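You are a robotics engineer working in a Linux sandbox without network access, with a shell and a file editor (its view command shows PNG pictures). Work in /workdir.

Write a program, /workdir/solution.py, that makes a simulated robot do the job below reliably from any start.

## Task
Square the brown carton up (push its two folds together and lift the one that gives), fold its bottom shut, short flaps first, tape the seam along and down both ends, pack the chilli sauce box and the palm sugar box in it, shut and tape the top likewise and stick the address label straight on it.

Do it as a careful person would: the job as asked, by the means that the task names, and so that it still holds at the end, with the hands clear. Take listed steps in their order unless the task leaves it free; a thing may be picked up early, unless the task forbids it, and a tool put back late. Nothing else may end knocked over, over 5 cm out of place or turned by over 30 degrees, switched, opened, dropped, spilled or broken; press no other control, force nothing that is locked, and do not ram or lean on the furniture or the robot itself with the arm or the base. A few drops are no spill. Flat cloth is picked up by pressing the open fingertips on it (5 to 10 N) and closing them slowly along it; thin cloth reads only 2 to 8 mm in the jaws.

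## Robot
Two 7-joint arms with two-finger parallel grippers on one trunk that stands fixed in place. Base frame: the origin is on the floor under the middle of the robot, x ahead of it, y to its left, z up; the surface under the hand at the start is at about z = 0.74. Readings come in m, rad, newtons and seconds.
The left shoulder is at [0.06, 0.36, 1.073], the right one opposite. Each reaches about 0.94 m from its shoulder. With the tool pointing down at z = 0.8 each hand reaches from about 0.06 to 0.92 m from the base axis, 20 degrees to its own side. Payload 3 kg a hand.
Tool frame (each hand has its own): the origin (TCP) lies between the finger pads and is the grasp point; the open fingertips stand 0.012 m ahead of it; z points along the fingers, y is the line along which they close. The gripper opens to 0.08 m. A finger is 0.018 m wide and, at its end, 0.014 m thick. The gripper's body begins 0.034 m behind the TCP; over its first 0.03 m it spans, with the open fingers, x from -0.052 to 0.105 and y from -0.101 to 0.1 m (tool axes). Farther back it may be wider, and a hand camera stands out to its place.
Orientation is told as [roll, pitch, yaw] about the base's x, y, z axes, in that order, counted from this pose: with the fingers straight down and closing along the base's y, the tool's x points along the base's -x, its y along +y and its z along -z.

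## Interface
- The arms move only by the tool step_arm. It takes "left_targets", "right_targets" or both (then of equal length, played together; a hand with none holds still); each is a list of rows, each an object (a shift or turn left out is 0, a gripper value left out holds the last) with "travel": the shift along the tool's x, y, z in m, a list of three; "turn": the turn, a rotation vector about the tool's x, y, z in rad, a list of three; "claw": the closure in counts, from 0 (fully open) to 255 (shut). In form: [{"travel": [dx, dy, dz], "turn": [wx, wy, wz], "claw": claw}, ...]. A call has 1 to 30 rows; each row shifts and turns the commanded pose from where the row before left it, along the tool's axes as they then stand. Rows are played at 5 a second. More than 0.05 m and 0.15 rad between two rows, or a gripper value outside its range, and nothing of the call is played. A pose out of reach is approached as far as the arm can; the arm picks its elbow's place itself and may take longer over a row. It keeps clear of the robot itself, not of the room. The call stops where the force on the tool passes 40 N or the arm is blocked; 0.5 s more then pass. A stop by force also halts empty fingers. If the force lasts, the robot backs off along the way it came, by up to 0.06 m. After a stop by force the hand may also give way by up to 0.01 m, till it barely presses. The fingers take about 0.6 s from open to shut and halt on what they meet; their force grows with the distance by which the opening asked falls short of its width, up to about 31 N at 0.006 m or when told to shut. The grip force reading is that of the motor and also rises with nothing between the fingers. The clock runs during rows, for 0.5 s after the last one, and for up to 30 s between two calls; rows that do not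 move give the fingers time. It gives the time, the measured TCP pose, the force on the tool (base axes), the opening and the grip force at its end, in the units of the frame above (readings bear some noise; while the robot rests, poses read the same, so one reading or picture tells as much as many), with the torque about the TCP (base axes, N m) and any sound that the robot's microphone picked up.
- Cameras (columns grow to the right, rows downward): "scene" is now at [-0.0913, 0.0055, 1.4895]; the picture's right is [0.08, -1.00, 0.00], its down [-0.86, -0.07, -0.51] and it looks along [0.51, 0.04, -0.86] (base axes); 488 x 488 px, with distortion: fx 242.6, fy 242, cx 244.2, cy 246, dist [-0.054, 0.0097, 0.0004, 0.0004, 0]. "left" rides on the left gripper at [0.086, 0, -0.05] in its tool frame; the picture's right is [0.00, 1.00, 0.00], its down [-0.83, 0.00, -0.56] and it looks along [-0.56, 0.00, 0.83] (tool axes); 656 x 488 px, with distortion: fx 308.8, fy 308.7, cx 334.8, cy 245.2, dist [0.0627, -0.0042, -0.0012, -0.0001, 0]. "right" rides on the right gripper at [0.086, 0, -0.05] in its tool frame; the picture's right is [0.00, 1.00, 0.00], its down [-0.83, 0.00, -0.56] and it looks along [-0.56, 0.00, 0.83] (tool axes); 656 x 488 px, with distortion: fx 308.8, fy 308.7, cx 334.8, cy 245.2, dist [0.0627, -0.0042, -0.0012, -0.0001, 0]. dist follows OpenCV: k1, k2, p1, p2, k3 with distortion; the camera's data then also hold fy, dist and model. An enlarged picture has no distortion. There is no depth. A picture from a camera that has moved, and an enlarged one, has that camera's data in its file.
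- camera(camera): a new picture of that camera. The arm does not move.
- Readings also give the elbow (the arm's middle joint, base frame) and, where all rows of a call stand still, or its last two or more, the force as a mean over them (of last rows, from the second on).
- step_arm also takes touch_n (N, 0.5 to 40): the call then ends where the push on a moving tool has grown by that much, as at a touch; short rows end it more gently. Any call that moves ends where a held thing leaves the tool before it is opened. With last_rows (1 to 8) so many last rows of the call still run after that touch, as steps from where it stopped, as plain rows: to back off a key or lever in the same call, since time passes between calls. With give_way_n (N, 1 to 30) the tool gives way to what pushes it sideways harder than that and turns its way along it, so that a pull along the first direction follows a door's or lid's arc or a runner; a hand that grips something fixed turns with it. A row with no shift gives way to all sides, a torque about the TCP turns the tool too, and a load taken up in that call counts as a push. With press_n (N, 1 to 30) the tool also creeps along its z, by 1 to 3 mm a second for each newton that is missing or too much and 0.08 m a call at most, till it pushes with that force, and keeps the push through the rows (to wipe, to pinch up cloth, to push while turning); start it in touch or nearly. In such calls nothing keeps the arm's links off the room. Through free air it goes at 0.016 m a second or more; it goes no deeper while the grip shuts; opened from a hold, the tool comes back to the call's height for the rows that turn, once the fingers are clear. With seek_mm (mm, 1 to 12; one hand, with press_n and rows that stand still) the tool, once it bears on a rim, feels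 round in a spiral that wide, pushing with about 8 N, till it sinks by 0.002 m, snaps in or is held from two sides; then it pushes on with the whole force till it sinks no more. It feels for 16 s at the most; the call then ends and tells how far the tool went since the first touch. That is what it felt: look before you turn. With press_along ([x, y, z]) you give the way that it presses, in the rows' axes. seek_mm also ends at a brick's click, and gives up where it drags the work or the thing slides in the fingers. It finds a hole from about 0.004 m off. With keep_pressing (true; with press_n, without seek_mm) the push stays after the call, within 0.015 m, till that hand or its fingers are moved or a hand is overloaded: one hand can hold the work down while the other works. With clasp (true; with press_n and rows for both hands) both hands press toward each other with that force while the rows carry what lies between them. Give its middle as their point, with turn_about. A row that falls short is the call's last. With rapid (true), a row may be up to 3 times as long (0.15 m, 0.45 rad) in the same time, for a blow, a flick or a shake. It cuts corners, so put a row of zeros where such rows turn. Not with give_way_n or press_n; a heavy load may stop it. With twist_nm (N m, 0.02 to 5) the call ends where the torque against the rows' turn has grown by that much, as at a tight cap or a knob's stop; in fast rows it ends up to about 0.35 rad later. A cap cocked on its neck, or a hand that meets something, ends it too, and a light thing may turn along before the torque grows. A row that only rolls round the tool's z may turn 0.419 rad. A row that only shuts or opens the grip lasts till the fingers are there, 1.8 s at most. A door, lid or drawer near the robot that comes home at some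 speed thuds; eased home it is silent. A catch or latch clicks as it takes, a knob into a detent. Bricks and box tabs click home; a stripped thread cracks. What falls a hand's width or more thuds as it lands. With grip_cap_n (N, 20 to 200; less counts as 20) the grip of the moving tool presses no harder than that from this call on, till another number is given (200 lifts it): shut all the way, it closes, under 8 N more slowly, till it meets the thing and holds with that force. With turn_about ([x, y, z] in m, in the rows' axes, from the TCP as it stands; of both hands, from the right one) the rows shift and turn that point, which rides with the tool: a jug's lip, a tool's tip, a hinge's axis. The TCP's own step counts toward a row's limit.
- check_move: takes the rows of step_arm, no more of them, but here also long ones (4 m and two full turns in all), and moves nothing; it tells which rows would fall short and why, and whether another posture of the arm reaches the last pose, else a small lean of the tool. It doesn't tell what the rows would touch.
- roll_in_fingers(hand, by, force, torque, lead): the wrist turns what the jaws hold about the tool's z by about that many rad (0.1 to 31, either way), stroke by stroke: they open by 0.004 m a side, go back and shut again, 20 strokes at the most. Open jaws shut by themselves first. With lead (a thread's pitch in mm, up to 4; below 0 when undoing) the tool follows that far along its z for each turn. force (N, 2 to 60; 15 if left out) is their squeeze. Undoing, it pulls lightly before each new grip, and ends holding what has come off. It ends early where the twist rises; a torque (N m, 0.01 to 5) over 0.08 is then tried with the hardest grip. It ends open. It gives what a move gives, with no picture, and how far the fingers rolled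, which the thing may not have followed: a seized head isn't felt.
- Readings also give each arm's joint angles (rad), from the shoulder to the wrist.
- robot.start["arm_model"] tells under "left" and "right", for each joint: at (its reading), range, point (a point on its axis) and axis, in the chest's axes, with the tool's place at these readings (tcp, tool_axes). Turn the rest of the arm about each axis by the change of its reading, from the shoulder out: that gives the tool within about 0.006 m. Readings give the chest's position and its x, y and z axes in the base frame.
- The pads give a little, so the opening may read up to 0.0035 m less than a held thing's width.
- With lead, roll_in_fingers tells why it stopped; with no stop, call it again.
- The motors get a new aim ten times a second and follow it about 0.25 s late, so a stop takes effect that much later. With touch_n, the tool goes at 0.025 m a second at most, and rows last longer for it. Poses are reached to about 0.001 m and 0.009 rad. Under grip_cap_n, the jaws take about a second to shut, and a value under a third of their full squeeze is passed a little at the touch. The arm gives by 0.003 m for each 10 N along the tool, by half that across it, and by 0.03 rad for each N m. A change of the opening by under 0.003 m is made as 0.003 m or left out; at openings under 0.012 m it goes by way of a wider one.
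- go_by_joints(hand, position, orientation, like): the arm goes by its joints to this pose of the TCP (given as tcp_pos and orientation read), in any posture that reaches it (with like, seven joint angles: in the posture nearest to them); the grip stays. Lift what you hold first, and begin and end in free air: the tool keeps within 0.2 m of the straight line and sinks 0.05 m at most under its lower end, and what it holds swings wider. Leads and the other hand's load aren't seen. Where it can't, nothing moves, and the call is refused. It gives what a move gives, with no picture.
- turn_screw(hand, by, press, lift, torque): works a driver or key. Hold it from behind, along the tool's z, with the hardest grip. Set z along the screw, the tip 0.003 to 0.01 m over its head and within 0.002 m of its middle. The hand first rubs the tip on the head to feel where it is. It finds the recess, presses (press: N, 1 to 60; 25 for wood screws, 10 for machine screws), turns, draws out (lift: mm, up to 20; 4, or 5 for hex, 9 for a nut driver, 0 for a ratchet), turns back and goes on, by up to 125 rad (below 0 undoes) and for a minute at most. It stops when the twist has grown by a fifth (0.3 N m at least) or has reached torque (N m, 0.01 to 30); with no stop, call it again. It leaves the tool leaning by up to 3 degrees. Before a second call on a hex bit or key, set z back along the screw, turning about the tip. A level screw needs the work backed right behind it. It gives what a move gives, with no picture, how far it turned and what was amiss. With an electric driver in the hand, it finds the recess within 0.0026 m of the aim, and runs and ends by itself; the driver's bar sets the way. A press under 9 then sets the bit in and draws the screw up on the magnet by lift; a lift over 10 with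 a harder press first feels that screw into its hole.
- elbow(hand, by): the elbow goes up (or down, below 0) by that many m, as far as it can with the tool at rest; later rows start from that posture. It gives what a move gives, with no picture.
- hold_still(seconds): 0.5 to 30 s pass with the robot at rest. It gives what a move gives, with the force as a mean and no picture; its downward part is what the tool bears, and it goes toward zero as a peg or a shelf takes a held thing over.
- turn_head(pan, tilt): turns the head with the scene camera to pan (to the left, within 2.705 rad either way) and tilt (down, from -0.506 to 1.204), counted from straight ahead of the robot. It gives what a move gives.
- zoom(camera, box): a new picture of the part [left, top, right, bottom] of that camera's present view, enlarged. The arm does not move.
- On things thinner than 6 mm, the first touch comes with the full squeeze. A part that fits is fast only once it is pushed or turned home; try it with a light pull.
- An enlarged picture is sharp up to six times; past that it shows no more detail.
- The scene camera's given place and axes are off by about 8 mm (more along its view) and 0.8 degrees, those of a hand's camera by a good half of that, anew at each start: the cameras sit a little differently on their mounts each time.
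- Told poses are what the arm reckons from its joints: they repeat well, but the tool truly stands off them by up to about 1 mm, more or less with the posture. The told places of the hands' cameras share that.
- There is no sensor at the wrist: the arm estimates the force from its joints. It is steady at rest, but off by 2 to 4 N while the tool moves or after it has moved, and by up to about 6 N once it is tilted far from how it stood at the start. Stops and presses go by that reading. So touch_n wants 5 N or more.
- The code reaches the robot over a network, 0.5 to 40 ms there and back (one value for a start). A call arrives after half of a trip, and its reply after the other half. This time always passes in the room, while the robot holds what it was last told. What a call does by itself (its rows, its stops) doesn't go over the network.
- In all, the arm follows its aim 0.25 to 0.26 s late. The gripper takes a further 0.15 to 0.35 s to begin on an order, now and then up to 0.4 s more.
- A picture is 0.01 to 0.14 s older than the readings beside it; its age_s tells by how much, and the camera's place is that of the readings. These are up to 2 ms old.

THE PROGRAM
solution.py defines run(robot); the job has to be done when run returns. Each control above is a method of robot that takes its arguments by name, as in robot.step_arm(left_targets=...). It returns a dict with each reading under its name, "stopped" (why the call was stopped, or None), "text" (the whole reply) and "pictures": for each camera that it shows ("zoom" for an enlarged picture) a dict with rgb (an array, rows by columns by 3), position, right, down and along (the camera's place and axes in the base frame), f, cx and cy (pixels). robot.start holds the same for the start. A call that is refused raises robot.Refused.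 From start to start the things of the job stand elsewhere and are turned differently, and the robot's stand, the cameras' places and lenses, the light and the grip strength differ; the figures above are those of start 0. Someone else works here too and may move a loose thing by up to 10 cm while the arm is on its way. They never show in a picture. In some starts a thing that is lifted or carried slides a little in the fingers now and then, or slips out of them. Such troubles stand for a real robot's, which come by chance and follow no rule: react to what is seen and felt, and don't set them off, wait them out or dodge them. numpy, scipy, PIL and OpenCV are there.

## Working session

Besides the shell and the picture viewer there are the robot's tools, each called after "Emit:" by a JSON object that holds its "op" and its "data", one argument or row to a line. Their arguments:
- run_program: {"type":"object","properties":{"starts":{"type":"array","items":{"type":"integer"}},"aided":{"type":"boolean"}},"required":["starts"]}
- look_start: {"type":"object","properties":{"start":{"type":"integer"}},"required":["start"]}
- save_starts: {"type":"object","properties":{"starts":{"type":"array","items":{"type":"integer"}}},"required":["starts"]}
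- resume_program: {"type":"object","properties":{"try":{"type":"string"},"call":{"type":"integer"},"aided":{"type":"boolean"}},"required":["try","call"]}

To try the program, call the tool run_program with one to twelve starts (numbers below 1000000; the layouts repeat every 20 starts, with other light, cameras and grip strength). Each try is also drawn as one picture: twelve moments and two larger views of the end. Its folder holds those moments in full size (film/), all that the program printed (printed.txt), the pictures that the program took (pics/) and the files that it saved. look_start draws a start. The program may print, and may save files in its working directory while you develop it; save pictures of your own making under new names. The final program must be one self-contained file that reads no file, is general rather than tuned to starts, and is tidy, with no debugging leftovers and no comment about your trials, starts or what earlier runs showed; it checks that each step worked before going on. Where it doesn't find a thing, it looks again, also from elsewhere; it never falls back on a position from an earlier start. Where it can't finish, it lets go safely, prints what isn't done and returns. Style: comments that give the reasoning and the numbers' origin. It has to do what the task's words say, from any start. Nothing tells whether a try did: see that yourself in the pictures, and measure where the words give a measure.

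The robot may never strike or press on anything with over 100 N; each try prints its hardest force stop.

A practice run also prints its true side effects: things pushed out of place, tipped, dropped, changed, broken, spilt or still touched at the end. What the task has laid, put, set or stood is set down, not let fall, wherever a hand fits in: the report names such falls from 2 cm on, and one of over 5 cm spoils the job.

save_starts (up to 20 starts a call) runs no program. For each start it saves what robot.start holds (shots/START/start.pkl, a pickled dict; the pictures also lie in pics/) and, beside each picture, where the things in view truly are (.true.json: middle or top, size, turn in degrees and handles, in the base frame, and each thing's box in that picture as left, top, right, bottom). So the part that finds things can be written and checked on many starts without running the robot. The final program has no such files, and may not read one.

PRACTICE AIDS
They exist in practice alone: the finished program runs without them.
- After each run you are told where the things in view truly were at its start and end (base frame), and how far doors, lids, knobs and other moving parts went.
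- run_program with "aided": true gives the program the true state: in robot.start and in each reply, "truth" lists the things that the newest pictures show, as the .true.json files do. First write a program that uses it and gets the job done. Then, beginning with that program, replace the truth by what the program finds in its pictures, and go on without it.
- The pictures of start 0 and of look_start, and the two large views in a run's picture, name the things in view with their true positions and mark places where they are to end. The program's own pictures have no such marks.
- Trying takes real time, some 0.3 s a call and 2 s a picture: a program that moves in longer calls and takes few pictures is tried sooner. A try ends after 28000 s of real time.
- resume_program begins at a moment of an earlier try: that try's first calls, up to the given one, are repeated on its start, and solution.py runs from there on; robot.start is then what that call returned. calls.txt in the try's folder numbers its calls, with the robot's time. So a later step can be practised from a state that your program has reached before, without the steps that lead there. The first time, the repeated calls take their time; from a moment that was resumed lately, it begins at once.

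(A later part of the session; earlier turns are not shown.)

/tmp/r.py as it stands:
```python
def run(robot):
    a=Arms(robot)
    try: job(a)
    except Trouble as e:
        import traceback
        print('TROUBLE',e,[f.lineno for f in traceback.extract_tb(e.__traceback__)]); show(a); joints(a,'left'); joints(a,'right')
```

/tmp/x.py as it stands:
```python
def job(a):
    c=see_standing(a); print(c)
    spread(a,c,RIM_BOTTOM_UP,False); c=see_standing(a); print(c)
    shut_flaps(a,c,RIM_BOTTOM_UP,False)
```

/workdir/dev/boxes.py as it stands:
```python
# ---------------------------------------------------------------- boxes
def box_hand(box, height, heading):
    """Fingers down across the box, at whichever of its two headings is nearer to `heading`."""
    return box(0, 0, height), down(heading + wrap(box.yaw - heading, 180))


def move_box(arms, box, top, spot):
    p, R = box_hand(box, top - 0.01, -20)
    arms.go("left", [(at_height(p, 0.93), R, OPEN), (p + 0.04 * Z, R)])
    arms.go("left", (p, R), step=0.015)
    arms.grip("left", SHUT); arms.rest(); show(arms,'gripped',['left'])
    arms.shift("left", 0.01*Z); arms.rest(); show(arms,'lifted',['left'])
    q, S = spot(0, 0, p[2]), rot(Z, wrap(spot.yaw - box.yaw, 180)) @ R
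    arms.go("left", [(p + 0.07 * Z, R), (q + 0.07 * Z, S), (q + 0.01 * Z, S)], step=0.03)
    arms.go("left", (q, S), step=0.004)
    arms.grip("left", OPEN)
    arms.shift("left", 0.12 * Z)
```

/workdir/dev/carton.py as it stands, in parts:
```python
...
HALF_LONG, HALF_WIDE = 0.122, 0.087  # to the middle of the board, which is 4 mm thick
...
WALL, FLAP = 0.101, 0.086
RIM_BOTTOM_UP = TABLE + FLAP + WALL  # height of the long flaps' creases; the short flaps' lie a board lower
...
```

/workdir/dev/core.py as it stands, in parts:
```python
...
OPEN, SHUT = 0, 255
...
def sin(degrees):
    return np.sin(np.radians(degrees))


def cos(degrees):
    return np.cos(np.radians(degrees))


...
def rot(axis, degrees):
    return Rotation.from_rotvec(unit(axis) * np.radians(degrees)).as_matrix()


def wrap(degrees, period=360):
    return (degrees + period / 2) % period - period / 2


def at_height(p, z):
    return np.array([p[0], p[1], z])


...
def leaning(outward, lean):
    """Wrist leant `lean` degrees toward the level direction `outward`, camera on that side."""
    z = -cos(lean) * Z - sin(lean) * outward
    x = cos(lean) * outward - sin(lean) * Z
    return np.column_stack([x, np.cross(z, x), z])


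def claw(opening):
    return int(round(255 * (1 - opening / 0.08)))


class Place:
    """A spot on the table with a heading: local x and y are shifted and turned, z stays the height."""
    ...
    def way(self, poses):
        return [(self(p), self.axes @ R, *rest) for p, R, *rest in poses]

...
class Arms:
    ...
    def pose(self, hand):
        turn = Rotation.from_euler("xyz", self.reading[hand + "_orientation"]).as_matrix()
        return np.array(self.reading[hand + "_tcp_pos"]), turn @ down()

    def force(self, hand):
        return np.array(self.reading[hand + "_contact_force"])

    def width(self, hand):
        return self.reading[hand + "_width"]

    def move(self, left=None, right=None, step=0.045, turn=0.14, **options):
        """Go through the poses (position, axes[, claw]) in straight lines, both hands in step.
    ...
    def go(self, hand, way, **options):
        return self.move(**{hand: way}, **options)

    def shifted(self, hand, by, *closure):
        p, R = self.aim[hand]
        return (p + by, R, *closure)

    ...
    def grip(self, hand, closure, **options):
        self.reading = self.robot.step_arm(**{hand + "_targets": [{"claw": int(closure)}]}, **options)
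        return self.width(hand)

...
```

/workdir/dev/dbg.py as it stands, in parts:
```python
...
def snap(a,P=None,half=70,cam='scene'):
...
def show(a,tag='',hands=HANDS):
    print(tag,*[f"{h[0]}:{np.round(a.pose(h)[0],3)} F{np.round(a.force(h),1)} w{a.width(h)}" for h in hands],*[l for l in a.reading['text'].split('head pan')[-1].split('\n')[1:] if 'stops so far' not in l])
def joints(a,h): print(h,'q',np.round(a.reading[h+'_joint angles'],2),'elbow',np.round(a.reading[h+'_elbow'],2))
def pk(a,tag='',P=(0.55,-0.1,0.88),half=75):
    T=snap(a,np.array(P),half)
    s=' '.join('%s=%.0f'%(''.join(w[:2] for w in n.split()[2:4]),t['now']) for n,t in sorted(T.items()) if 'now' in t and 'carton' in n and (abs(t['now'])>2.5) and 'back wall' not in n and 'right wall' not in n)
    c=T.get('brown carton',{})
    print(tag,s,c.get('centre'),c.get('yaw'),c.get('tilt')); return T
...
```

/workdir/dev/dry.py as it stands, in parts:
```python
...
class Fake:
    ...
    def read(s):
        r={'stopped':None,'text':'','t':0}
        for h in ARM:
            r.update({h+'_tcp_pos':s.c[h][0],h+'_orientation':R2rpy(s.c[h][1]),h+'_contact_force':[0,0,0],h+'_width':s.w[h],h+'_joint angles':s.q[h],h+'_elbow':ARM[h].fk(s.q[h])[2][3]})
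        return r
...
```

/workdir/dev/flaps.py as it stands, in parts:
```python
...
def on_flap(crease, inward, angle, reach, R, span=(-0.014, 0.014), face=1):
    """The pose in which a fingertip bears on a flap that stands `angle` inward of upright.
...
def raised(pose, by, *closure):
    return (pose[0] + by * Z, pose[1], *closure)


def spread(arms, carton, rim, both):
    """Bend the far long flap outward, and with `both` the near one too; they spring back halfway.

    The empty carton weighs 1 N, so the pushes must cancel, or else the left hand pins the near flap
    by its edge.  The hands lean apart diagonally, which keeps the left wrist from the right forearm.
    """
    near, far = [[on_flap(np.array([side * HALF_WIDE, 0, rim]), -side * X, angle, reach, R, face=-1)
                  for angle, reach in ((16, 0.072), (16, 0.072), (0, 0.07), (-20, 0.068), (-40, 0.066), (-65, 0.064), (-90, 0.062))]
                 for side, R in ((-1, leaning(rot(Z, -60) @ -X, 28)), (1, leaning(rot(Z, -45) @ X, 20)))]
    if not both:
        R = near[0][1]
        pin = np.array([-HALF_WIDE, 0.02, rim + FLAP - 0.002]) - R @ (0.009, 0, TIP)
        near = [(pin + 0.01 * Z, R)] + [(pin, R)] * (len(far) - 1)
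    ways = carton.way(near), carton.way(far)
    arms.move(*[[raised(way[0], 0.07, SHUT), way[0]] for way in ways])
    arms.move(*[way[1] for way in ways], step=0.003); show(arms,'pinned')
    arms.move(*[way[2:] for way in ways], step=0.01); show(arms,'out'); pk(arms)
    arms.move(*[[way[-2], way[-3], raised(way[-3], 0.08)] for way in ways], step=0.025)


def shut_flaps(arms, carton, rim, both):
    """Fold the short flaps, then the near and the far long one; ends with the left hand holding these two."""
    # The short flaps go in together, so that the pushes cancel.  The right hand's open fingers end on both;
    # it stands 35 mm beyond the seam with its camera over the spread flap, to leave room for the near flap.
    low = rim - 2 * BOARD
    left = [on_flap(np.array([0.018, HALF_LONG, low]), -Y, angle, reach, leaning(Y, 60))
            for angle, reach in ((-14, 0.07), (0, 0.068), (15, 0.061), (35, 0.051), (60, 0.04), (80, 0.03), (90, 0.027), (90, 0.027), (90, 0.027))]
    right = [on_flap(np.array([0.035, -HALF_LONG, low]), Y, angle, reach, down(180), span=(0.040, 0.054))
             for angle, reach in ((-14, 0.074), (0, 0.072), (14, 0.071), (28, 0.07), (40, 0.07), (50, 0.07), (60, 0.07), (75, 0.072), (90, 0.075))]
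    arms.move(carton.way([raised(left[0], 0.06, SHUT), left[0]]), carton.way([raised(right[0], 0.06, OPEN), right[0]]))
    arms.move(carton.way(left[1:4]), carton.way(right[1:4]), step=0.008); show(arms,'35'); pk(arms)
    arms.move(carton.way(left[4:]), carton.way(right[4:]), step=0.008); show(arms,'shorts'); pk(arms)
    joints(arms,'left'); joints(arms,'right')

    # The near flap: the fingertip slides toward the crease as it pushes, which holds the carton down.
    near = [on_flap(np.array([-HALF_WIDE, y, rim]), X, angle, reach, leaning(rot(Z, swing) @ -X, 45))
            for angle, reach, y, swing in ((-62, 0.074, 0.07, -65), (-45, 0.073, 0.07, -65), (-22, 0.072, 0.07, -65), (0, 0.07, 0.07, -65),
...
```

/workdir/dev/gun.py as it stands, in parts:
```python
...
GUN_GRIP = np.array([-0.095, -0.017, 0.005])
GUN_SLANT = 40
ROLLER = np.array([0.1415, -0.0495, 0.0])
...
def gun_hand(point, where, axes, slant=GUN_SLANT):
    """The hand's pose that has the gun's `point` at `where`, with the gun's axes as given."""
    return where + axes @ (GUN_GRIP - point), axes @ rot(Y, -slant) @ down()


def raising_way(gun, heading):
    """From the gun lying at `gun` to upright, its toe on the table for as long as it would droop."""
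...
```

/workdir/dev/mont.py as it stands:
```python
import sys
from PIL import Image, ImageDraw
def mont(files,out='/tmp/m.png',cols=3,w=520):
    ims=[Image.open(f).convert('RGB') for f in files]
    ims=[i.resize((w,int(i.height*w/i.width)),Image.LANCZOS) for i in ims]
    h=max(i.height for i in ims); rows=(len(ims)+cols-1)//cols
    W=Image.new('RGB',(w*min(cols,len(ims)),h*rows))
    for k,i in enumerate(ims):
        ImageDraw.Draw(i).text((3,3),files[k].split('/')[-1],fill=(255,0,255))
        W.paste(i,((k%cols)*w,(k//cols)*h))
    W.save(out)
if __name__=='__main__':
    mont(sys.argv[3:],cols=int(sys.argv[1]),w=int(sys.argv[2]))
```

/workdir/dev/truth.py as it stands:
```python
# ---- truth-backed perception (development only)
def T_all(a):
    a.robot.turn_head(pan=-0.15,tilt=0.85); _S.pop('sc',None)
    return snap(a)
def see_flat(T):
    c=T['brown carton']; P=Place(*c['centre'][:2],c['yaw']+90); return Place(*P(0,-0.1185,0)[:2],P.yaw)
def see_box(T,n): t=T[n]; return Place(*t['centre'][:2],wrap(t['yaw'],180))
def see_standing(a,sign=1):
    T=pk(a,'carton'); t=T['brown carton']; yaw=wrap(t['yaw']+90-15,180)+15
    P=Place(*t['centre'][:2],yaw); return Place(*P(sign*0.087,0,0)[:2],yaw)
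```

Emit:
{"op": "resume_program", "data": {
  "try": "040_start21",
  "call": 47,
  "aided": true
}}

```text
start 21: the program ran to its end; ended at 86 s after 12 calls; force stops 1, the hardest at 47 N; side effects: kit carton left bottom is still touched; picture: runs/046_start21/film.png
truly, at the start (base frame, m): brown carton middle [0.568, -0.043, 0.742], turned -82.0 degrees; chilli sauce box middle [0.486, 0.154, 0.775], turned 1.0 degrees; brown carton inside top [0.524, -0.049, 0.828], turned -82.0 degrees; palm sugar box middle [0.529, 0.325, 0.765], turned 56.0 degrees; address label middle [0.673, 0.227, 0.815], turned -98.0 degrees; label feeder middle [0.699, 0.223, 0.777], turned -98.0 degrees; brown carton back wall middle [0.592, -0.211, 0.752], turned to 178.0 degrees (shut 90.0, open 0.0); brown carton back top flap middle [0.685, -0.198, 0.752], turned to 0.0 degrees (shut 90.0, open 0.0); brown carton front top flap middle [0.661, -0.029, 0.742], turned to 0.0 degrees (shut 90.0, open 0.0); brown carton left wall middle [0.564, -0.008, 0.749], turned to 2.0 degrees (shut 90.0, open 0.0); brown carton left top flap middle [0.653, 0.005, 0.749], turned to 0.0 degrees (shut 90.0, open 0.0); brown carton back bottom flap middle [0.499, -0.224, 0.752], turned to 0.0 degrees (shut 90.0, open 0.0); leaflet middle [0.899, -0.094, 0.873], turned -103.0 degrees; brown carton front bottom flap middle [0.476, -0.056, 0.742], turned to 0.0 degrees (shut 90.0, open 0.0); brown carton left bottom flap middle [0.474, -0.02, 0.749], turned to 0.0 degrees (shut 90.0, open 0.0); jar lid middle [0.615, 0.67, 0.755], turned -90.0 degrees
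truly, at the end (base frame, m): brown carton middle [0.381, -0.148, 0.877], turned -69.0 degrees; chilli sauce box middle [0.52, 0.426, 0.775], turned 0.0 degrees; brown carton inside top [0.462, -0.117, 0.922], turned -69.0 degrees; palm sugar box middle [0.529, 0.325, 0.765], turned 56.0 degrees; address label middle [0.673, 0.227, 0.815], turned -98.0 degrees; brown carton left bottom flap middle [0.423, -0.02, 0.966], turned to 4.3 degrees (shut 90.0, open 0.0); brown carton back bottom flap middle [0.555, -0.113, 0.972], turned to -5.5 degrees (shut 90.0, open 0.0); brown carton left wall middle [0.424, -0.018, 0.876], turned to 79.7 degrees (shut 90.0, open 0.0); brown carton back wall middle [0.552, -0.115, 0.878], turned to 100.3 degrees (shut 90.0, open 0.0); brown carton front bottom flap middle [0.38, -0.147, 0.971], turned to -1.4 degrees (shut 90.0, open 0.0); brown carton right bottom flap middle [0.506, -0.227, 0.965], turned to 24.3 degrees (shut 90.0, open 0.0); brown carton left top flap middle [0.424, -0.019, 0.786], turned to 0.0 degrees (shut 90.0, open 0.0); brown carton right wall middle [0.51, -0.246, 0.88], turned to 79.7 degrees (shut 90.0, open 0.0); brown carton back top flap middle [0.551, -0.117, 0.784], turned to 2.1 degrees (shut 90.0, open 0.0); brown carton front top flap middle [0.382, -0.15, 0.783], turned to -0.5 degrees (shut 90.0, open 0.0); brown carton right top flap middle [0.51, -0.247, 0.79], turned to 0.0 degrees (shut 90.0, open 0.0)
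truly, parts that move: brown carton back wall turns from 90 (shut) to 0 (open) degrees: 178 at the start, 90.5 to 178 on the way, 100.3 at the end; brown carton back top flap turns from 90 (shut) to 0 (open) degrees: 0 at the start, -1.6 to 2.2 on the way, 2.1 at the end; brown carton front top flap turns from 90 (shut) to 0 (open) degrees: 0 at the start, -0.7 to 6.5 on the way, -0.5 at the end; brown carton left wall turns from 90 (shut) to 0 (open) degrees: 2 at the start, 2 to 89.5 on the way, 79.7 at the end; brown carton left top flap turns from 90 (shut) to 0 (open) degrees: 0 at the start, 0 to 0 on the way, 0 at the end; brown carton back bottom flap turns from 90 (shut) to 0 (open) degrees: 0 at the start, -7.7 to 0 on the way, -5.5 at the end; brown carton front bottom flap turns from 90 (shut) to 0 (open) degrees: 0 at the start, -1.4 to 0 on the way, -1.4 at the end; brown carton left bottom flap turns from 90 (shut) to 0 (open) degrees: 0 at the start, 0 to 9.1 on the way, 4.3 at the end
carton lewa=90 [0.445, -0.103, 0.876] -75.0 90
(0.5290, -0.0805, 15.0 deg)
pinned l:[ 0.44  -0.086  1.028] F[1.7 1.6 3.8] w0.0 r:[ 0.582 -0.07   1.003] F[ 0.5 -1.1  1.3] w0.0
out l:[ 0.44  -0.086  1.026] F[ 1.1 -0.9 -1.1] w0.0 r:[ 0.677 -0.045  0.94 ] F[-0.6 -0.1 -2.1] w0.0
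 babo=-6 lewa=78 [0.505, -0.084, 0.946] -68.0 122
carton babo=-5 lewa=77 [0.382, -0.13, 0.876] -69.0 90
(0.4632, -0.0988, 21.0 deg)
35 l:[0.44  0.006 0.973] F[-2.7  3.2  4.5] w0.0 r:[ 0.515 -0.133  1.002] F[ 1.8 -0.7  6.5] w0.0799
 babo=-8 frto=6 lebo=9 lewa=78 ribo=39 [0.374, -0.134, 0.876] -69.0 90
TROUBLE stopped in row 13 (right hand): the force on the tool passed its limit at 47 N (the readings are from after the stop); the commanded pose is now the measured one [455, 464, 394, 143]
 l:[0.441 0.008 0.939] F[-1.1 -0.6 -1.1] w0.0 r:[ 0.502 -0.084  0.966] F[0.  0.5 4.8] w0.0799 stopped in row 13 (right hand): the force on the tool passed its limit at 47 N (the readings are from after the stop); the commanded pose is now the measured one
left q [-0.74  0.93  1.31  2.72 -0.   -0.57 -1.11] elbow [0.31 0.48 1.25]
right q [ 0.26  0.04  0.28  2.33  0.14  0.73 -3.09] elbow [ 0.14 -0.31  1.39]
```

```bash
cd /workdir/dev; python3 - <<'EOF'
s=open('flaps.py').read()
old=s[s.index("def spread("):s.index("def shut_flaps")]
new='''def spread(arms, carton, rim, both):
    """Bend the far long flap outward, and with `both` the near one too; they spring back halfway.

    The empty carton weighs 1 N, so the pushes must cancel, or else the left hand holds the near flap.
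    The hands lean apart diagonally, which keeps the left wrist from the right forearm.
    """
    near, far = [[(*on_flap(np.array([side * HALF_WIDE, 0, rim]), -side * X, angle, reach, R, face=-1), SHUT)
                  for angle, reach in ((16, 0.072), (0, 0.07), (-20, 0.068), (-40, 0.066), (-65, 0.064), (-90, 0.062))]
                 for side, R in ((-1, leaning(rot(Z, -60) @ -X, 28)), (1, leaning(rot(Z, -45) @ X, 20)))]
    if not both:
        near = [(np.array([-HALF_WIDE, 0.085, rim + FLAP - 0.011]), leaning(Y, 30), claw(0.04))] * len(far)
    ways = carton.way(near), carton.way(far)
    arms.move(*[[raised(way[0], 0.07, way[0][2]), way[0]] for way in ways])
    if not both:
        arms.grip("left", SHUT); show(arms,'pinched')
    arms.move(*[[pose[:2] for pose in way[1:]] for way in ways], step=0.01); show(arms,'out'); pk(arms)
    arms.move(*[[way[-2][:2], way[-3][:2]] for way in ways], step=0.025)
    if not both:
        arms.grip("left", claw(0.04))
    arms.move(*[raised(way[-3], 0.08) for way in ways], step=0.025)


'''
s=s.replace(old,new)
open('flaps.py','w').write(s)
EOF
./mk.sh core.py dbg.py truth.py boxes.py carton.py flaps.py gun.py /tmp/r.py /tmp/x.py
```

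```text
468 /workdir/solution.py
```

Emit:
{"op": "resume_program", "data": {
  "try": "040_start21",
  "call": 47,
  "aided": true
}}

```text
start 21: the program ran to its end; ended at 114 s after 30 calls; force stops 0; side effects: kit carton back bottom is still touched; kit carton front bottom is still touched; picture: runs/047_start21/film.png
truly, at the start (base frame, m): brown carton middle [0.568, -0.043, 0.742], turned -82.0 degrees; chilli sauce box middle [0.486, 0.154, 0.775], turned 1.0 degrees; brown carton inside top [0.524, -0.049, 0.828], turned -82.0 degrees; palm sugar box middle [0.529, 0.325, 0.765], turned 56.0 degrees; address label middle [0.673, 0.227, 0.815], turned -98.0 degrees; label feeder middle [0.699, 0.223, 0.777], turned -98.0 degrees; brown carton back wall middle [0.592, -0.211, 0.752], turned to 178.0 degrees (shut 90.0, open 0.0); brown carton back top flap middle [0.685, -0.198, 0.752], turned to 0.0 degrees (shut 90.0, open 0.0); brown carton front top flap middle [0.661, -0.029, 0.742], turned to 0.0 degrees (shut 90.0, open 0.0); brown carton left wall middle [0.564, -0.008, 0.749], turned to 2.0 degrees (shut 90.0, open 0.0); brown carton left top flap middle [0.653, 0.005, 0.749], turned to 0.0 degrees (shut 90.0, open 0.0); brown carton back bottom flap middle [0.499, -0.224, 0.752], turned to 0.0 degrees (shut 90.0, open 0.0); leaflet middle [0.899, -0.094, 0.873], turned -103.0 degrees; brown carton front bottom flap middle [0.476, -0.056, 0.742], turned to 0.0 degrees (shut 90.0, open 0.0); brown carton left bottom flap middle [0.474, -0.02, 0.749], turned to 0.0 degrees (shut 90.0, open 0.0); jar lid middle [0.615, 0.67, 0.755], turned -90.0 degrees
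truly, at the end (base frame, m): brown carton middle [0.437, -0.085, 0.876], turned -75.0 degrees; chilli sauce box middle [0.52, 0.426, 0.775], turned 0.0 degrees; brown carton inside top [0.521, -0.062, 0.921], turned -75.0 degrees; palm sugar box middle [0.529, 0.325, 0.765], turned 56.0 degrees; address label middle [0.673, 0.227, 0.815], turned -98.0 degrees; brown carton left bottom flap middle [0.5, 0.011, 0.923], turned to 89.7 degrees (shut 90.0, open 0.0); brown carton front bottom flap middle [0.479, -0.073, 0.928], turned to 88.8 degrees (shut 90.0, open 0.0); brown carton back bottom flap middle [0.564, -0.055, 0.928], turned to 88.9 degrees (shut 90.0, open 0.0); brown carton left wall middle [0.49, 0.053, 0.876], turned to 88.3 degrees (shut 90.0, open 0.0); brown carton right bottom flap middle [0.543, -0.14, 0.923], turned to 89.7 degrees (shut 90.0, open 0.0); brown carton back wall middle [0.606, -0.044, 0.876], turned to 91.7 degrees (shut 90.0, open 0.0); brown carton right wall middle [0.554, -0.182, 0.876], turned to 88.3 degrees (shut 90.0, open 0.0); brown carton left top flap middle [0.49, 0.053, 0.787], turned to 0.0 degrees (shut 90.0, open 0.0); brown carton front top flap middle [0.437, -0.085, 0.783], turned to 0.3 degrees (shut 90.0, open 0.0); brown carton back top flap middle [0.605, -0.044, 0.783], turned to 1.2 degrees (shut 90.0, open 0.0); brown carton right top flap middle [0.553, -0.182, 0.787], turned to 0.0 degrees (shut 90.0, open 0.0)
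truly, parts that move: brown carton back wall turns from 90 (shut) to 0 (open) degrees: 178 at the start, 90.5 to 178 on the way, 91.7 at the end; brown carton back top flap turns from 90 (shut) to 0 (open) degrees: 0 at the start, -0.1 to 3 on the way, 1.2 at the end; brown carton front top flap turns from 90 (shut) to 0 (open) degrees: 0 at the start, -1.6 to 1.5 on the way, 0.3 at the end; brown carton left wall turns from 90 (shut) to 0 (open) degrees: 2 at the start, 2 to 89.5 on the way, 88.3 at the end; brown carton left top flap turns from 90 (shut) to 0 (open) degrees: 0 at the start, 0 to 0 on the way, 0 at the end; brown carton back bottom flap turns from 90 (shut) to 0 (open) degrees: 0 at the start, -88.5 to 89.7 on the way, 88.9 at the end; brown carton front bottom flap turns from 90 (shut) to 0 (open) degrees: 0 at the start, -2.6 to 89.8 on the way, 88.8 at the end; brown carton left bottom flap turns from 90 (shut) to 0 (open) degrees: 0 at the start, 0 to 89.7 on the way, 89.7 at the end
carton lewa=90 [0.445, -0.103, 0.876] -75.0 90
(0.5290, -0.0805, 15.0 deg)
pinched l:[ 0.421 -0.021  1.002] F[ 1.2 -1.1  0.7] w0.0034 r:[ 0.583 -0.07   1.002] F[ 0.6 -1.1  1.1] w0.0
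out l:[ 0.423 -0.021  1.003] F[ 3.5 -0.3 -0.8] w0.0036 r:[ 0.677 -0.044  0.945] F[-3.9 -0.7  4.3] w0.0
 babo=-88 frbo=-3 lewa=86 [0.452, -0.101, 0.877] -72.0 90
carton babo=-43 lewa=88 [0.444, -0.103, 0.876] -74.0 90
(0.5276, -0.0790, 16.0 deg)
35 l:[0.514 0.027 0.975] F[-2.1  3.   7.4] w0.0 r:[ 0.575 -0.118  1.001] F[ 0.7 -4.3  2.5] w0.0799
 babo=-43 lebo=37 lewa=89 ribo=24 [0.442, -0.099, 0.877] -74.0 90
shorts l:[0.514 0.026 0.939] F[-1.5 -0.1  3. ] w0.0 r:[ 0.562 -0.07   0.939] F[ 1.6 -2.2  5.1] w0.0799
 babo=-43 lebo=89 lewa=89 ribo=88 [0.44, -0.089, 0.876] -74.0 90
left q [-0.82  0.97  1.19  2.51 -0.56 -0.26 -0.77] elbow [0.31 0.51 1.23]
right q [ 0.29  0.27  0.24  2.09 -0.1   0.8  -2.83] elbow [ 0.21 -0.3   1.36]
near 42 l:[ 0.444 -0.023  0.989] F[-3.4 -0.4  8.8] w0.0 r:[ 0.562 -0.068  0.939] F[2.  0.9 5.1] w0.0799
 babo=-43 frbo=36 lebo=88 lewa=89 ribo=88 [0.441, -0.086, 0.876] -74.0 90
left q [-0.5   0.16  1.34  2.65  0.27 -0.35 -0.38] elbow [0.16 0.32 1.38]
near 90 l:[ 0.464 -0.019  0.947] F[ 0.8 -2.7  7.3] w0.0 r:[ 0.646 -0.129  1.047] F[ 0.5 -0.6  1.9] w0.06
 babo=-43 frbo=86 lebo=90 lewa=88 ribo=89 [0.44, -0.086, 0.876] -73.0 90
far 0 l:[ 0.463 -0.019  0.946] F[-0.8 -1.4  4.5] w0.0 r:[ 0.601 -0.122  1.013] F[ 2.1 -0.7 -0.3] w0.0602
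 frbo=87 lebo=90 lewa=88 ribo=90 [0.436, -0.085, 0.877] -75.0 90
far 90 l:[ 0.463 -0.019  0.945] F[ 2.4 -2.1  3.5] w0.0 r:[ 0.545 -0.139  0.945] F[-1.1 -0.6  7.2] w0.0595
 babo=87 frbo=88 lebo=90 lewa=88 ribo=90 [0.437, -0.085, 0.876] -75.0 90
held l:[ 0.505 -0.004  0.944] F[ 0.  -1.5  6.6] w0.0595 r:[ 0.553 -0.168  1.022] F[-0.3 -2.2  0.6] w0.06
 babo=89 frbo=89 lebo=90 lewa=88 ribo=90 [0.437, -0.085, 0.876] -75.0 90
```

```bash
cd /workdir/runs; for d in 03[3-9]* ; do echo "== $d $(grep -c . $d/calls.txt)"; done; grep -l raising_way 03*/solution.py | tail -3; f=$(grep -l "raising_way(g" 03*/solution.py | head -4| tail -1); for d in 034 035 036; do sed -n '/^def job/,$p' ${d}_start21/solution.py | head -40; cut -c1-220 ${d}_start21/printed.txt | head -20; done
```

```text
== 033_start21 108
== 034_start21 118
== 035_start21 150
== 036_start21 13
== 037_start21 26
== 038_start21 40
== 039_start21 20
037_start21/solution.py
038_start21/solution.py
039_start21/solution.py
free roller [ 0.6814 -0.0813  0.8513] F [ 0.9 -5.2 -4.8] T [0.02 0.51 0.01] L [ 0.7 -0.6  9. ] 0.0221 22.5 []
(-0.08, -12) roller [ 0.6679 -0.082   0.8505] F [ 4.  -5.6 -5.2] T [ 0.44 -0.02  0.06] L [ 0.4 -0.6  9.1] 0.0223 22.6 []
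(-0.067, -18) roller [ 0.6674 -0.0821  0.8629] F [ 5.  -4.7 -4.8] T [0.47 0.04 0.06] L [ 0.3 -0.4  9.2] 0.0226 23.1 []
(-0.054000000000000006, -24) roller [ 0.6677 -0.0829  0.8758] F [ 5.3 -5.6 -5.7] T [ 0.35 -0.14  0.22] L [ 0.2 -0.5  9.2] 0.0226 23.3 []
(-0.041, -30) roller [ 0.6673 -0.0823  0.8898] F [ 4.7 -6.1 -4.2] T [ 0.52 -0.24 -0.01] L [ 0.1 -0.2  9.3] 0.0228 23.0 []
(-0.028000000000000004, -36) roller [ 0.6664 -0.082   0.9013] F [ 5.3 -5.  -4.6] T [ 0.27 -0.18  0.16] L [-0.1 -0.2  9.2] 0.023 24.3 []
-0.015 roller [ 0.6664 -0.0825  0.915 ] F [ 3.6 -5.2 -6.6] T [ 0.63 -0.04 -0.14] L [-0.1 -0.1  9.2] 0.023 22.8 []
-0.005 roller [ 0.6664 -0.0824  0.9249] F [ 3.9 -4.9 -6. ] T [0.59 0.01 0.03] L [-0.1 -0.4  9.3] 0.023 23.2 []
up gun centre in tool [-0.045  0.02   0.   ] (nominal [-0.042  0.017 -0.   ]) handle [ 0.047 -0.003 -0.001] F [3.9, -4.9, -6.0] T [0.59, 0.01, 0.03] w 0.023 23.2 []
e1 roller [ 0.6643 -0.0821  0.9364] F [ 2.9 -4.2 -5.9] T [ 0.39  0.05 -0.17] L [ 0.3 -0.8  9.2] 0.0228 23.3 []
e2 roller [ 0.6607 -0.082   0.9394] F [ 2.2 -4.7 -4.9] T [0.4  0.12 0.1 ] L [ 0.1 -0.6  9.3] 0.0228 23.0 []
0.11 roller [ 0.6486 -0.0831  0.9415] F [ 4.2 -3.6 -3.6] T [ 0.5  -0.03  0.05] L [ 0.4 -0.6  9.2] 0.0235 23.1 []
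0.07 roller [ 0.6123 -0.0849  0.9418] F [ 5.  -4.9 -0.6] T [ 0.55 -0.45  0.05] L [ 0.5 -0.5  9.1] 0.0274 22.8 []
free [ 0.6813 -0.0808  0.8871] F [ 0.7 -4.1 -5.5] 0.0221
(0.129, -0.045, -35) [ 0.6698 -0.0821  0.8854] F [ 4.9 -5.4 -5.2] 0.0223
(0.129, -0.025, -35) [ 0.6687 -0.0828  0.9047] F [ 3.1 -4.5 -5.7] 0.0223
(0.129, -0.005, -35) [ 0.6685 -0.0823  0.9245] F [ 3.7 -4.8 -6. ] 0.0223
(0.136, 0.008, -30) [ 0.6726 -0.0809  0.9403] F [ 0.8 -5.6 -5.5] 0.0221
(0.132, 0.02, -15) [ 0.6686 -0.082   0.9521] F [ 1.  -4.9 -6. ] 0.0221
(0.112, 0.018, 0) [ 0.6481 -0.0835  0.9505] F [ 0.2 -4.8 -5.2] 0.0221
(0.11, 0.008, 0) [ 0.6462 -0.0827  0.9414] F [ 1.6 -4.6  1.4] 0.0221
(0.06, 0.008, 5) [ 0.5961 -0.0853  0.9418] F [-0.1 -5.7  0.5] 0.0221
(0.0, 0.008, 20) [ 0.5379 -0.089   0.9414] F [ 0.8 -5.1  1.2] 0.0221
(-0.06, 0.008, 40) [ 0.4779 -0.0921  0.9415] F [ 0.6 -5.  -2.4] 0.0221
(-0.11, 0.008, 55) [ 0.4315 -0.0932  0.9418] F [ 0.8 -5.9 -1.7] 0.0221
 babo=90 frbo=90 lebo=90 lewa=88 ribo=90 [0.536, -0.003, 0.876] -177.0
OFF right [0.0163 0.0025 0.0023] 0.005 ['stops so far: 1, the hardest at 40 N']
(-0.122, 0.008, 55) [ 0.4315 -0.0932  0.9418] F [ 0.8 -5.9 -1.8] 0.0221
OFF right [0.031  0.0039 0.0143] 0.049 ['stops so far: 1, the hardest at 40 N']
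(-0.131, 0.003, 58) [ 0.4305 -0.0927  0.9417] F [ 0.  -6.  -1.1] 0.0221
OFF right [0.0389 0.0051 0.0261] 0.07 ['stops so far: 1, the hardest at 40 N']
(-0.135, -0.006, 60) [ 0.4318 -0.0911  0.9414] F [ 0.9 -6.1  0. ] 0.0221
 babo=90 frbo=90 lebo=90 lewa=88 ribo=90 [0.536, -0.003, 0.876] -177.0
-0.14 r:[ 0.572 -0.554  0.79 ] F[1.1 0.6 4.6] w0.0 stopped in row 13 (right hand): the force on the tool changed by as much as was asked; the commanded pose now lies on the row's line, as far along as the tool got
-0.1 r:[ 0.608 -0.538  0.799] F[ 1.1 -0.4  1.6] w0.0 stopped in row 9 (right hand): the force on the tool changed by as much as was asked; the commanded pose now lies on the row's line, as far along as the tool got
```

```bash
cd /workdir/runs; for d in 037 038 039; do echo "=== $d"; sed -n '/^def job/,$p' ${d}_start21/solution.py | head -32; cut -c1-200 ${d}_start21/printed.txt | head -14; done; sed -n '/^def gk/,/^def [a-z]/p' 039_start21/solution.py | head -20; grep -h -A8 '"red tape gun"' ../shots/1/pics/000_scene.true.json | head -30
```

```text
=== 037
50 r:[ 0.52  -0.619  0.781] F[0.1 0.8 2.9] w0.0 stopped in row 25 (right hand): the force on the tool changed by as much as was asked; the commanded pose now lies on the row's line, as far along as th
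65 r:[ 0.52  -0.621  0.81 ] F[-0.1  0.3  5. ] w0.0 stopped in row 15 (right hand): the force on the tool changed by as much as was asked; the commanded pose now lies on the row's line, as far along as
at centre err [-0.0005  0.0004 -0.0019] handle [-0.0941 -0.0177 -0.001 ] tilt 0 F [ 0.1 -1.4  0.7] 0.0595
gripped centre err [-0.0004  0.0004 -0.002 ] handle [-0.0937 -0.0168 -0.0011] tilt 0 F [ 0.  -1.4  0.7] 0.0221
40 centre err [-0.0004  0.0005 -0.0043] handle [-0.0934 -0.0172 -0.0012] tilt 42 F [ 1.5  0.  -1.9] 0.0221
right q [ 0.74 -0.19 -1.11  2.6  -0.29  0.65 -0.51] elbow [ 0.09 -0.43  1.39]
70 centre err [-0.0011 -0.     -0.0114] handle [-0.0941 -0.0175 -0.0013] tilt 76 F [ 1.5  2.1 -1.7] 0.0221
right q [ 0.78  0.26 -1.04  2.23 -0.44  0.54 -1.76] elbow [ 0.2  -0.33  1.37]
90 centre err [-0.0007  0.0006 -0.011 ] handle [-0.0936 -0.0171 -0.0011] tilt 96 F [ 0.2 -0.3 -2.9] 0.0221
right q [-0.91  0.28  0.32  2.12 -1.78 -0.57 -2.02] elbow [ 0.18 -0.47  1.36]
back centre err [-0.0002  0.0008 -0.0024] handle [-0.0939 -0.0171 -0.0018] tilt 0 F [-1.6 -1.7 -0.3] 0.0221
=== 038
gripped l:[0.486 0.154 0.8  ] F[-0.6 -1.3  2.3] w0.055
lifted l:[0.485 0.154 0.81 ] F[ 0.5 -0.9 -8.3] w0.055
squeezed l:[0.551 0.084 0.754] F[-1.4 17.9  0.4] w0.06 r:[ 0.608 -0.337  0.754] F[  3.5 -16.8   1.5] w0.06
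[0, 5] l:[0.551 0.084 0.773] F[-0.3 15.5 -1.7] w0.06 r:[ 0.608 -0.338  0.754] F[  3.3 -17.3   0.7] w0.06
[0, 15] l:[0.552 0.077 0.815] F[-0.7 15.7  0.3] w0.06 r:[ 0.609 -0.338  0.755] F[  2.8 -17.8   0.8] w0.06
[0, 30] l:[0.556 0.056 0.871] F[-2.4 13.2  4.2] w0.06 r:[ 0.609 -0.34   0.755] F[  3.4 -16.8   0.1] w0.06
[10, 40] l:[0.552 0.03  0.902] F[-3.3 11.3  4.3] w0.06 r:[ 0.608 -0.342  0.779] F[ 1.8 -9.3  1.6] w0.06
[20, 50] l:[ 0.54  -0.011  0.928] F[1.4 6.2 5.1] w0.06 r:[ 0.607 -0.346  0.805] F[ 1.4 -4.2  0. ] w0.06
[35, 60] l:[ 0.534 -0.056  0.947] F[1.5 7.6 6.2] w0.06 r:[ 0.601 -0.34   0.839] F[-0.5 -3.3 -1.8] w0.06
[52, 70] l:[ 0.535 -0.101  0.958] F[ 1.4  1.  -1.5] w0.06 r:[ 0.592 -0.313  0.871] F[ 0.7 -4.4 -2.5] w0.06
[62, 72] l:[ 0.537 -0.109  0.961] F[-0.4  0.5 -2.3] w0.06 r:[ 0.586 -0.289  0.883] F[ 0.  -4.7 -3.3] w0.06
[70, 50] l:[ 0.517 -0.03   0.922] F[ 0.5 -1.1 -2.2] w0.06 r:[ 0.58  -0.27   0.889] F[ 0.4 -5.1 -0.4] w0.06
[70, 28] l:[0.501 0.025 0.854] F[ 0.4 -0.5 -1.2] w0.06 r:[ 0.58  -0.271  0.889] F[-0.1 -4.9 -2. ] w0.06
[77, 13] l:[0.497 0.049 0.798] F[-4.3 10.2  3.2] w0.06 r:[ 0.577 -0.256  0.898] F[  2.6 -11.9   4.2] w0.06
=== 039
gripped l:[0.486 0.154 0.8  ] F[-0.8 -0.3  1.2] w0.055
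lifted l:[0.486 0.154 0.81 ] F[ 0.  -1.6 -7.1] w0.055
squeezed l:[0.55  0.085 0.757] F[-2.3 16.   2.7] w0.06 r:[ 0.609 -0.338  0.756] F[  2.7 -14.3   3.4] w0.06
[0, 5] l:[0.55  0.085 0.775] F[ 0.3 14.4 -2.2] w0.06 r:[ 0.608 -0.338  0.756] F[  2.3 -14.    0.2] w0.06
[0, 15] l:[0.551 0.08  0.808] F[-1.6 14.9 -2.2] w0.06 r:[ 0.61  -0.34   0.756] F[  2.1 -15.7  -1.4] w0.06
Traceback (most recent call last):
  File "solution.py", line 447, in run
    square_up(a,see_flat(T),work); pk(a,'squared'); joints(a,'left'); joints(a,'right')
    ~~~~~~~~~^^^^^^^^^^^^^^^^^^^^
  File "solution.py", line 286, in square_up
{"time_s": 0.0, "things": [{"name": "brown carton", "centre": [0.568, -0.043, 0.742], "size": [0.24, 0.101, 0.004], "yaw": -82.0, "tilt": 0, "foot_top_z": [0.74, 0.743]}, {"name": "chilli sauce box", "centre": [0.486, 0.154, 0.775], "size": [0.165, 0.055, 0.07], "yaw": 1.0, "tilt": 0, "foot_top_z": [0.74, 0.81], "box": [248, 264, 268, 304]}, {"name": "brown carton inside", "top": [0.524, -0.049, 0.828], "size": [0.228, 0.158], "yaw": -82.0}, {"name": "palm sugar box", "centre": [0.529, 0.325, 0.765], "size": [0.14, 0.052, 0.05], "yaw": 56.0, "tilt": 0, "foot_top_z": [0.74, 0.79], "box": [214, 257, 240, 285]}, {"name": "address label", "centre": [0.673, 0.227, 0.815], "size": [0.076, 0.114, 0.0], "yaw": -98.0, "tilt": 0, "foot_top_z": [0.814, 0.816], "box": [242, 239, 264, 257]}, {"name": "brown carton back bottom flap", "centre": [0.499, -0.224, 0.752], "handles": [[0.47, -0.267, 0.752]], "moves": "turns", "axis": [0.14, -0.99, 0.0], "pivot": [0.542, -0.218, 0.752], "now": 0.0, "shut_open": [90.0, 0.0], "box": [315, 292, 375, 319]}, {"name": "brown carton back wall", "centre": [0.592, -0.211, 0.752], "moves": "turns", "axis": [-0.99, -0.14, 0.0], "pivot": [0.609, -0.33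, 0.75], "now": 178.0, "shut_open": [90.0, 0.0], "box": [312, 275, 370, 302]}, {"name": "brown carton back top flap", "centre": [0.685, -0.198, 0.752], "handles": [[0.72, -0.193, 0.752]], "moves": "turns", "axis": [-0.14, 0.99, 0.0], "pivot": [0.642, -0.204, 0.752], "now": 0.0, "shut_open": [90.0, 0.0], "box": [312, 263, 363, 283]}, {"name": "brown carton front bottom flap", "centre": [0.476, -0.056, 0.742], "handles": [[0.436, -0.022, 0.742]], "moves": "turns", "axis": [-0.14, 0.99, 0.0], "pivot": [0.518, -0.05, 0.742], "now": 0.0, "shut_open": [90.0, 0.0], "box": [276, 295, 332, 314]}, {"name": "brown carton left bottom flap", "centre": [0.474, -0.02, 0.749], "handles": [[0.444, -0.052, 0.75]], "moves": "turns", "axis": [0.14, -0.99, 0.03], "pivot": [0.517, -0.014, 0.749], "now": 0.0, "shut_open": [90.0, 0.0], "box": [276, 289, 316, 310]}, {"name": "brown carton left wall", "centre": [0.564, -0.008, 0.749], "moves": "turns", "axis": [-0.99, -0.14, 0.0], "pivot": [0.575, -0.092, 0.75], "now": 2.0, "shut_open": [90.0, 0.0], "box": [276, 273, 314, 292]}, {"name": "brown carton front top flap", "centre": [0.661, -0.029, 0.742], "handles": [[0.696, -0.025, 0.742]], "moves": "turns", "axis": [0.14, -0.99, 0.0], "pivot": [0.619, -0.035, 0.742], "now": 0.0, "shut_open": [90.0, 0.0]}, {"name": "brown carton left top flap", "centre": [0.653, 0.005, 0.749], "handles": [[0.687, 0.01, 0.749]], "moves": "turns", "axis": [-0.14, 0.99, -0.03], "pivot": [0.61, -0.001, 0.749], "now": 0.0, "shut_open": [90.0, 0.0], "box": [278, 261, 312, 277]}, {"name": "label feeder", "centre": [0.699, 0.223, 0.777], "size": [0.12, 0.118, 0.075], "yaw": -98.0, "tilt": 0, "foot_top_z": [0.74, 0.815], "box": [242, 235, 271, 264]}, {"name": "leaflet", "centre": [0.899, -0.094, 0.873], "size": [0.42, 0.193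, 0.265], "yaw": -103.0, "tilt": 0, "foot_top_z": [0.74, 1.005], "box": [277, 189, 362, 267]}, {"name": "red tape gun", "centre": [0.695, -0.485, 0.769], "size": [0.307, 0.125, 0.058], "yaw": 22.0, "tilt": 0, "foot_top_z": [0.74, 0.798], "handles": [[0.615, -0.537, 0.769]], "box": [379, 254, 432, 313]}]}
```

```bash
cd /workdir/dev; sed -i 's/((-14, 0.07), (0, 0.068), (15, 0.061), (35, 0.051), (60, 0.04), (80, 0.03), (90, 0.027), (90, 0.027), (90, 0.027))/((-14, 0.062), (0, 0.055), (15, 0.043), (35, 0.033), (55, 0.028), (75, 0.028), (88, 0.028), (90, 0.028), (90, 0.028))/; s/(14, 0.071), (28, 0.07), (40, 0.07), (50, 0.07), (60, 0.07)/(18, 0.071), (33, 0.07), (44, 0.07), (52, 0.07), (60, 0.07)/; s/np.array(\[0.018, HALF_LONG/np.array([0.012, HALF_LONG/' flaps.py
python3 - <<'EOF'
s=open('/workdir/dev/gun.py').read()
s=s.replace("GUN_SLANT = 40","GUN_SLANT = 43")
s+='''

def taping_pose(carton, top, y, z, beta, slant=46):
    """The roller's axis at `y` along the seam and `z` over the top, the handle `beta` ahead of upright."""
    axes = np.column_stack([(0, -sin(beta), -cos(beta)), (0, -cos(beta), sin(beta)), -X])
    return carton.way([gun_hand(ROLLER, np.array([0, y, top + z]), axes, slant)])[0]


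def take_gun(arms, gun, heading):
    way = raising_way(gun, heading)
    p, R = way[0]
    arms.go("right", [(at_height(arms.aim["right"][0], 1.08), arms.aim["right"][1]), (at_height(p, 1.0), R, claw(0.06)), (p + 0.05 * Z, R)])
    arms.go("right", (p, R), step=0.01)
    arms.grip("right", SHUT); gk(arms,'gripped'); arms.robot.camera(camera='right')
    arms.go("right", way[1:], step=0.03); gk(arms,'up'); arms.robot.camera(camera='right'); joints(arms,'right')
'''
open('/workdir/dev/gun.py','w').write(s)
EOF
cat >> dbg.py <<'EOF'
def gk(a,tag=''):
    p,R=a.pose('right'); T=snap(a,p+R@np.array([-0.07,0,0.07]),70); g=T.get('red tape gun'); s=''
    if g and 'handles' in g:
        c=R.T@(g['centre']-p); h=R.T@(np.array(g['handles'][0])-p); d=c-h
        s='slant %.1f handle in tool %s'%(np.degrees(np.arctan2(d[2],-d[0])),np.round(h,4))
    print(tag,s,'F',np.round(a.force('right'),1),'w',a.width('right'))
EOF
cat >> truth.py <<'EOF'
def see_shut(a):
    T=pk(a,'carton'); t=T['brown carton inside']; return Place(*t['top'][:2],wrap(t['yaw']+90-15,180)+15)
EOF
cat > /tmp/x.py <<'EOF'
def job(a):
    c=see_standing(a); print(c)
    spread(a,c,RIM_BOTTOM_UP,False); c=see_standing(a); print(c)
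    shut_flaps(a,c,RIM_BOTTOM_UP,False)
    c=see_shut(a); print(c)
    take_gun(a,Place(0.695,-0.485,22),c.yaw)
    top=0.931
    a.go('right',[a.shifted('right',0.05*Z),taping_pose(c,top,-0.2,-0.03,-35),taping_pose(c,top,-0.145,-0.045,-35)]); gk(a,'ready'); joints(a,'right'); a.robot.camera(camera='right')
EOF
./mk.sh core.py dbg.py truth.py boxes.py carton.py flaps.py gun.py /tmp/r.py /tmp/x.py
```

```text
495 /workdir/solution.py
```

Emit:
{"op": "resume_program", "data": {
  "try": "040_start21",
  "call": 47,
  "aided": true
}}

```text
start 21: the program ran to its end; ended at 134 s after 43 calls; force stops 0; side effects: kit carton back bottom is still touched; kit carton front bottom is still touched; kit tape gun is still touched; picture: runs/048_start21/film.png
truly, at the start (base frame, m): brown carton middle [0.568, -0.043, 0.742], turned -82.0 degrees; chilli sauce box middle [0.486, 0.154, 0.775], turned 1.0 degrees; brown carton inside top [0.524, -0.049, 0.828], turned -82.0 degrees; palm sugar box middle [0.529, 0.325, 0.765], turned 56.0 degrees; address label middle [0.673, 0.227, 0.815], turned -98.0 degrees; label feeder middle [0.699, 0.223, 0.777], turned -98.0 degrees; brown carton back wall middle [0.592, -0.211, 0.752], turned to 178.0 degrees (shut 90.0, open 0.0); brown carton back top flap middle [0.685, -0.198, 0.752], turned to 0.0 degrees (shut 90.0, open 0.0); brown carton front top flap middle [0.661, -0.029, 0.742], turned to 0.0 degrees (shut 90.0, open 0.0); brown carton left wall middle [0.564, -0.008, 0.749], turned to 2.0 degrees (shut 90.0, open 0.0); brown carton left top flap middle [0.653, 0.005, 0.749], turned to 0.0 degrees (shut 90.0, open 0.0); brown carton back bottom flap middle [0.499, -0.224, 0.752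], turned to 0.0 degrees (shut 90.0, open 0.0); leaflet middle [0.899, -0.094, 0.873], turned -103.0 degrees; brown carton front bottom flap middle [0.476, -0.056, 0.742], turned to 0.0 degrees (shut 90.0, open 0.0); brown carton left bottom flap middle [0.474, -0.02, 0.749], turned to 0.0 degrees (shut 90.0, open 0.0); jar lid middle [0.615, 0.67, 0.755], turned -90.0 degrees
truly, at the end (base frame, m): brown carton middle [0.441, -0.093, 0.876], turned -76.0 degrees; chilli sauce box middle [0.52, 0.426, 0.775], turned 0.0 degrees; brown carton inside top [0.525, -0.072, 0.921], turned -76.0 degrees; palm sugar box middle [0.529, 0.325, 0.765], turned 56.0 degrees; address label middle [0.673, 0.227, 0.815], turned -98.0 degrees; brown carton left bottom flap middle [0.505, 0.001, 0.923], turned to 89.7 degrees (shut 90.0, open 0.0); brown carton left wall middle [0.497, 0.043, 0.876], turned to 87.7 degrees (shut 90.0, open 0.0); brown carton front bottom flap middle [0.483, -0.083, 0.928], turned to 88.1 degrees (shut 90.0, open 0.0); brown carton back bottom flap middle [0.569, -0.068, 0.928], turned to 88.6 degrees (shut 90.0, open 0.0); red tape gun middle [0.59, -0.331, 0.972], turned 105.0 degrees; brown carton back wall middle [0.611, -0.057, 0.876], turned to 92.3 degrees (shut 90.0, open 0.0); brown carton right bottom flap middle [0.547, -0.151, 0.923], turned to 89.7 degrees (shut 90.0, open 0.0); brown carton left top flap middle [0.497, 0.043, 0.786], turned to 0.0 degrees (shut 90.0, open 0.0); brown carton front top flap middle [0.44, -0.093, 0.783], turned to -1.2 degrees (shut 90.0, open 0.0); brown carton back top flap middle [0.61, -0.058, 0.783], turned to 2.1 degrees (shut 90.0, open 0.0); brown carton right wall middle [0.556, -0.193, 0.876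], turned to 87.7 degrees (shut 90.0, open 0.0)
truly, parts that move: brown carton back wall turns from 90 (shut) to 0 (open) degrees: 178 at the start, 90.5 to 178 on the way, 92.3 at the end; brown carton back top flap turns from 90 (shut) to 0 (open) degrees: 0 at the start, -0.1 to 3.8 on the way, 2.1 at the end; brown carton front top flap turns from 90 (shut) to 0 (open) degrees: 0 at the start, -2.6 to 0.8 on the way, -1.2 at the end; brown carton left wall turns from 90 (shut) to 0 (open) degrees: 2 at the start, 2 to 89.5 on the way, 87.7 at the end; brown carton left top flap turns from 90 (shut) to 0 (open) degrees: 0 at the start, 0 to 0 on the way, 0 at the end; brown carton back bottom flap turns from 90 (shut) to 0 (open) degrees: 0 at the start, -88.5 to 89.8 on the way, 88.6 at the end; brown carton front bottom flap turns from 90 (shut) to 0 (open) degrees: 0 at the start, -2.6 to 89.7 on the way, 88.1 at the end; brown carton left bottom flap turns from 90 (shut) to 0 (open) degrees: 0 at the start, 0 to 89.7 on the way, 89.7 at the end
carton lewa=90 [0.445, -0.103, 0.876] -75.0 90
(0.5290, -0.0805, 15.0 deg)
pinched l:[ 0.421 -0.021  1.002] F[ 1.2 -1.1  0.7] w0.0034 r:[ 0.583 -0.07   1.002] F[ 0.6 -1.1  1.1] w0.0
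out l:[ 0.423 -0.021  1.003] F[ 3.5 -0.3 -0.8] w0.0036 r:[ 0.677 -0.044  0.945] F[-3.9 -0.7  4.3] w0.0
 babo=-88 frbo=-3 lewa=86 [0.452, -0.101, 0.877] -72.0 90
carton babo=-43 lewa=88 [0.444, -0.103, 0.876] -74.0 90
(0.5276, -0.0790, 16.0 deg)
35 l:[0.505 0.037 0.961] F[-2.   5.4 10.9] w0.0 r:[ 0.574 -0.112  0.998] F[ 0.8 -4.4  3. ] w0.0799
 babo=-43 lebo=30 lewa=89 ribo=31 [0.442, -0.099, 0.876] -74.0 90
shorts l:[0.508 0.023 0.939] F[0.5 1.4 1.9] w0.0 r:[ 0.562 -0.07   0.938] F[ 1.2 -2.   6.6] w0.0799
 babo=-43 lebo=90 lewa=89 ribo=89 [0.442, -0.098, 0.876] -74.0 90
left q [-0.81  0.95  1.18  2.53 -0.55 -0.27 -0.76] elbow [0.3  0.51 1.23]
right q [ 0.29  0.27  0.24  2.09 -0.09  0.79 -2.83] elbow [ 0.21 -0.3   1.36]
near 42 l:[ 0.443 -0.023  0.99 ] F[-1.9 -2.5  7.2] w0.0 r:[ 0.561 -0.068  0.938] F[1.7 0.4 6.2] w0.0799
 babo=-43 frbo=34 lebo=89 lewa=89 ribo=89 [0.445, -0.096, 0.876] -74.0 90
left q [-0.53  0.17  1.37  2.65  0.28 -0.35 -0.39] elbow [0.16 0.33 1.38]
near 90 l:[ 0.464 -0.019  0.948] F[ 0.5 -4.7  5.9] w0.0 r:[ 0.645 -0.128  1.047] F[ 0.5 -0.3  0.5] w0.06
 babo=-43 frbo=85 lebo=90 lewa=88 ribo=89 [0.444, -0.096, 0.877] -73.0 90
far 0 l:[ 0.463 -0.019  0.947] F[-0.8 -3.8  3.7] w0.0 r:[ 0.601 -0.122  1.013] F[ 1.5 -0.2  0.1] w0.0602
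 frbo=86 lebo=90 lewa=88 ribo=89 [0.441, -0.094, 0.877] -75.0 90
far 90 l:[ 0.464 -0.018  0.945] F[ 1.8 -3.3  1.6] w0.0 r:[ 0.545 -0.139  0.945] F[-1.3 -1.1  8. ] w0.0593
 babo=87 frbo=88 lebo=90 lewa=88 ribo=90 [0.44, -0.093, 0.876] -76.0 90
held l:[ 0.504 -0.004  0.944] F[-1.4 -1.   7.5] w0.0595 r:[ 0.553 -0.168  1.021] F[ 0.9 -0.5 -0.3] w0.06
 babo=88 frbo=88 lebo=90 lewa=88 ribo=90 [0.441, -0.093, 0.876] -76.0 90
carton babo=88 frbo=88 lebo=90 lewa=88 ribo=90 [0.441, -0.093, 0.876] -76.0 90
(0.5250, -0.0720, 14.0 deg)
gripped slant 42.8 handle in tool [0.0023 0.0003 0.0057] F [-0.2 -0.2  1. ] w 0.0221
up slant 45.6 handle in tool [0.0022 0.0001 0.006 ] F [-0.2 -0.1 -2.8] w 0.0221
right q [-1.88  0.74  1.45  2.4  -1.09  0.11 -3.03] elbow [ 0.07 -0.59  1.3 ]
ready slant 45.3 handle in tool [ 0.0021 -0.      0.0061] F [-0.9 -1.8 -4.5] w 0.0221
right q [-1.83  1.03  1.64  2.52 -0.73  0.27 -2.89] elbow [ 0.07 -0.64  1.24]
```

```bash
cd /workdir/runs/048_start21; rm -f /tmp/m.png; python3 ../../dev/mont.py 2 600 $(ls pics/*right.png) $(ls pics/*zoom.png | tail -1); tail -3 calls.txt
```

```text
88 133.5 s step_arm
89 133.5 s zoom
90 133.5 s camera
```

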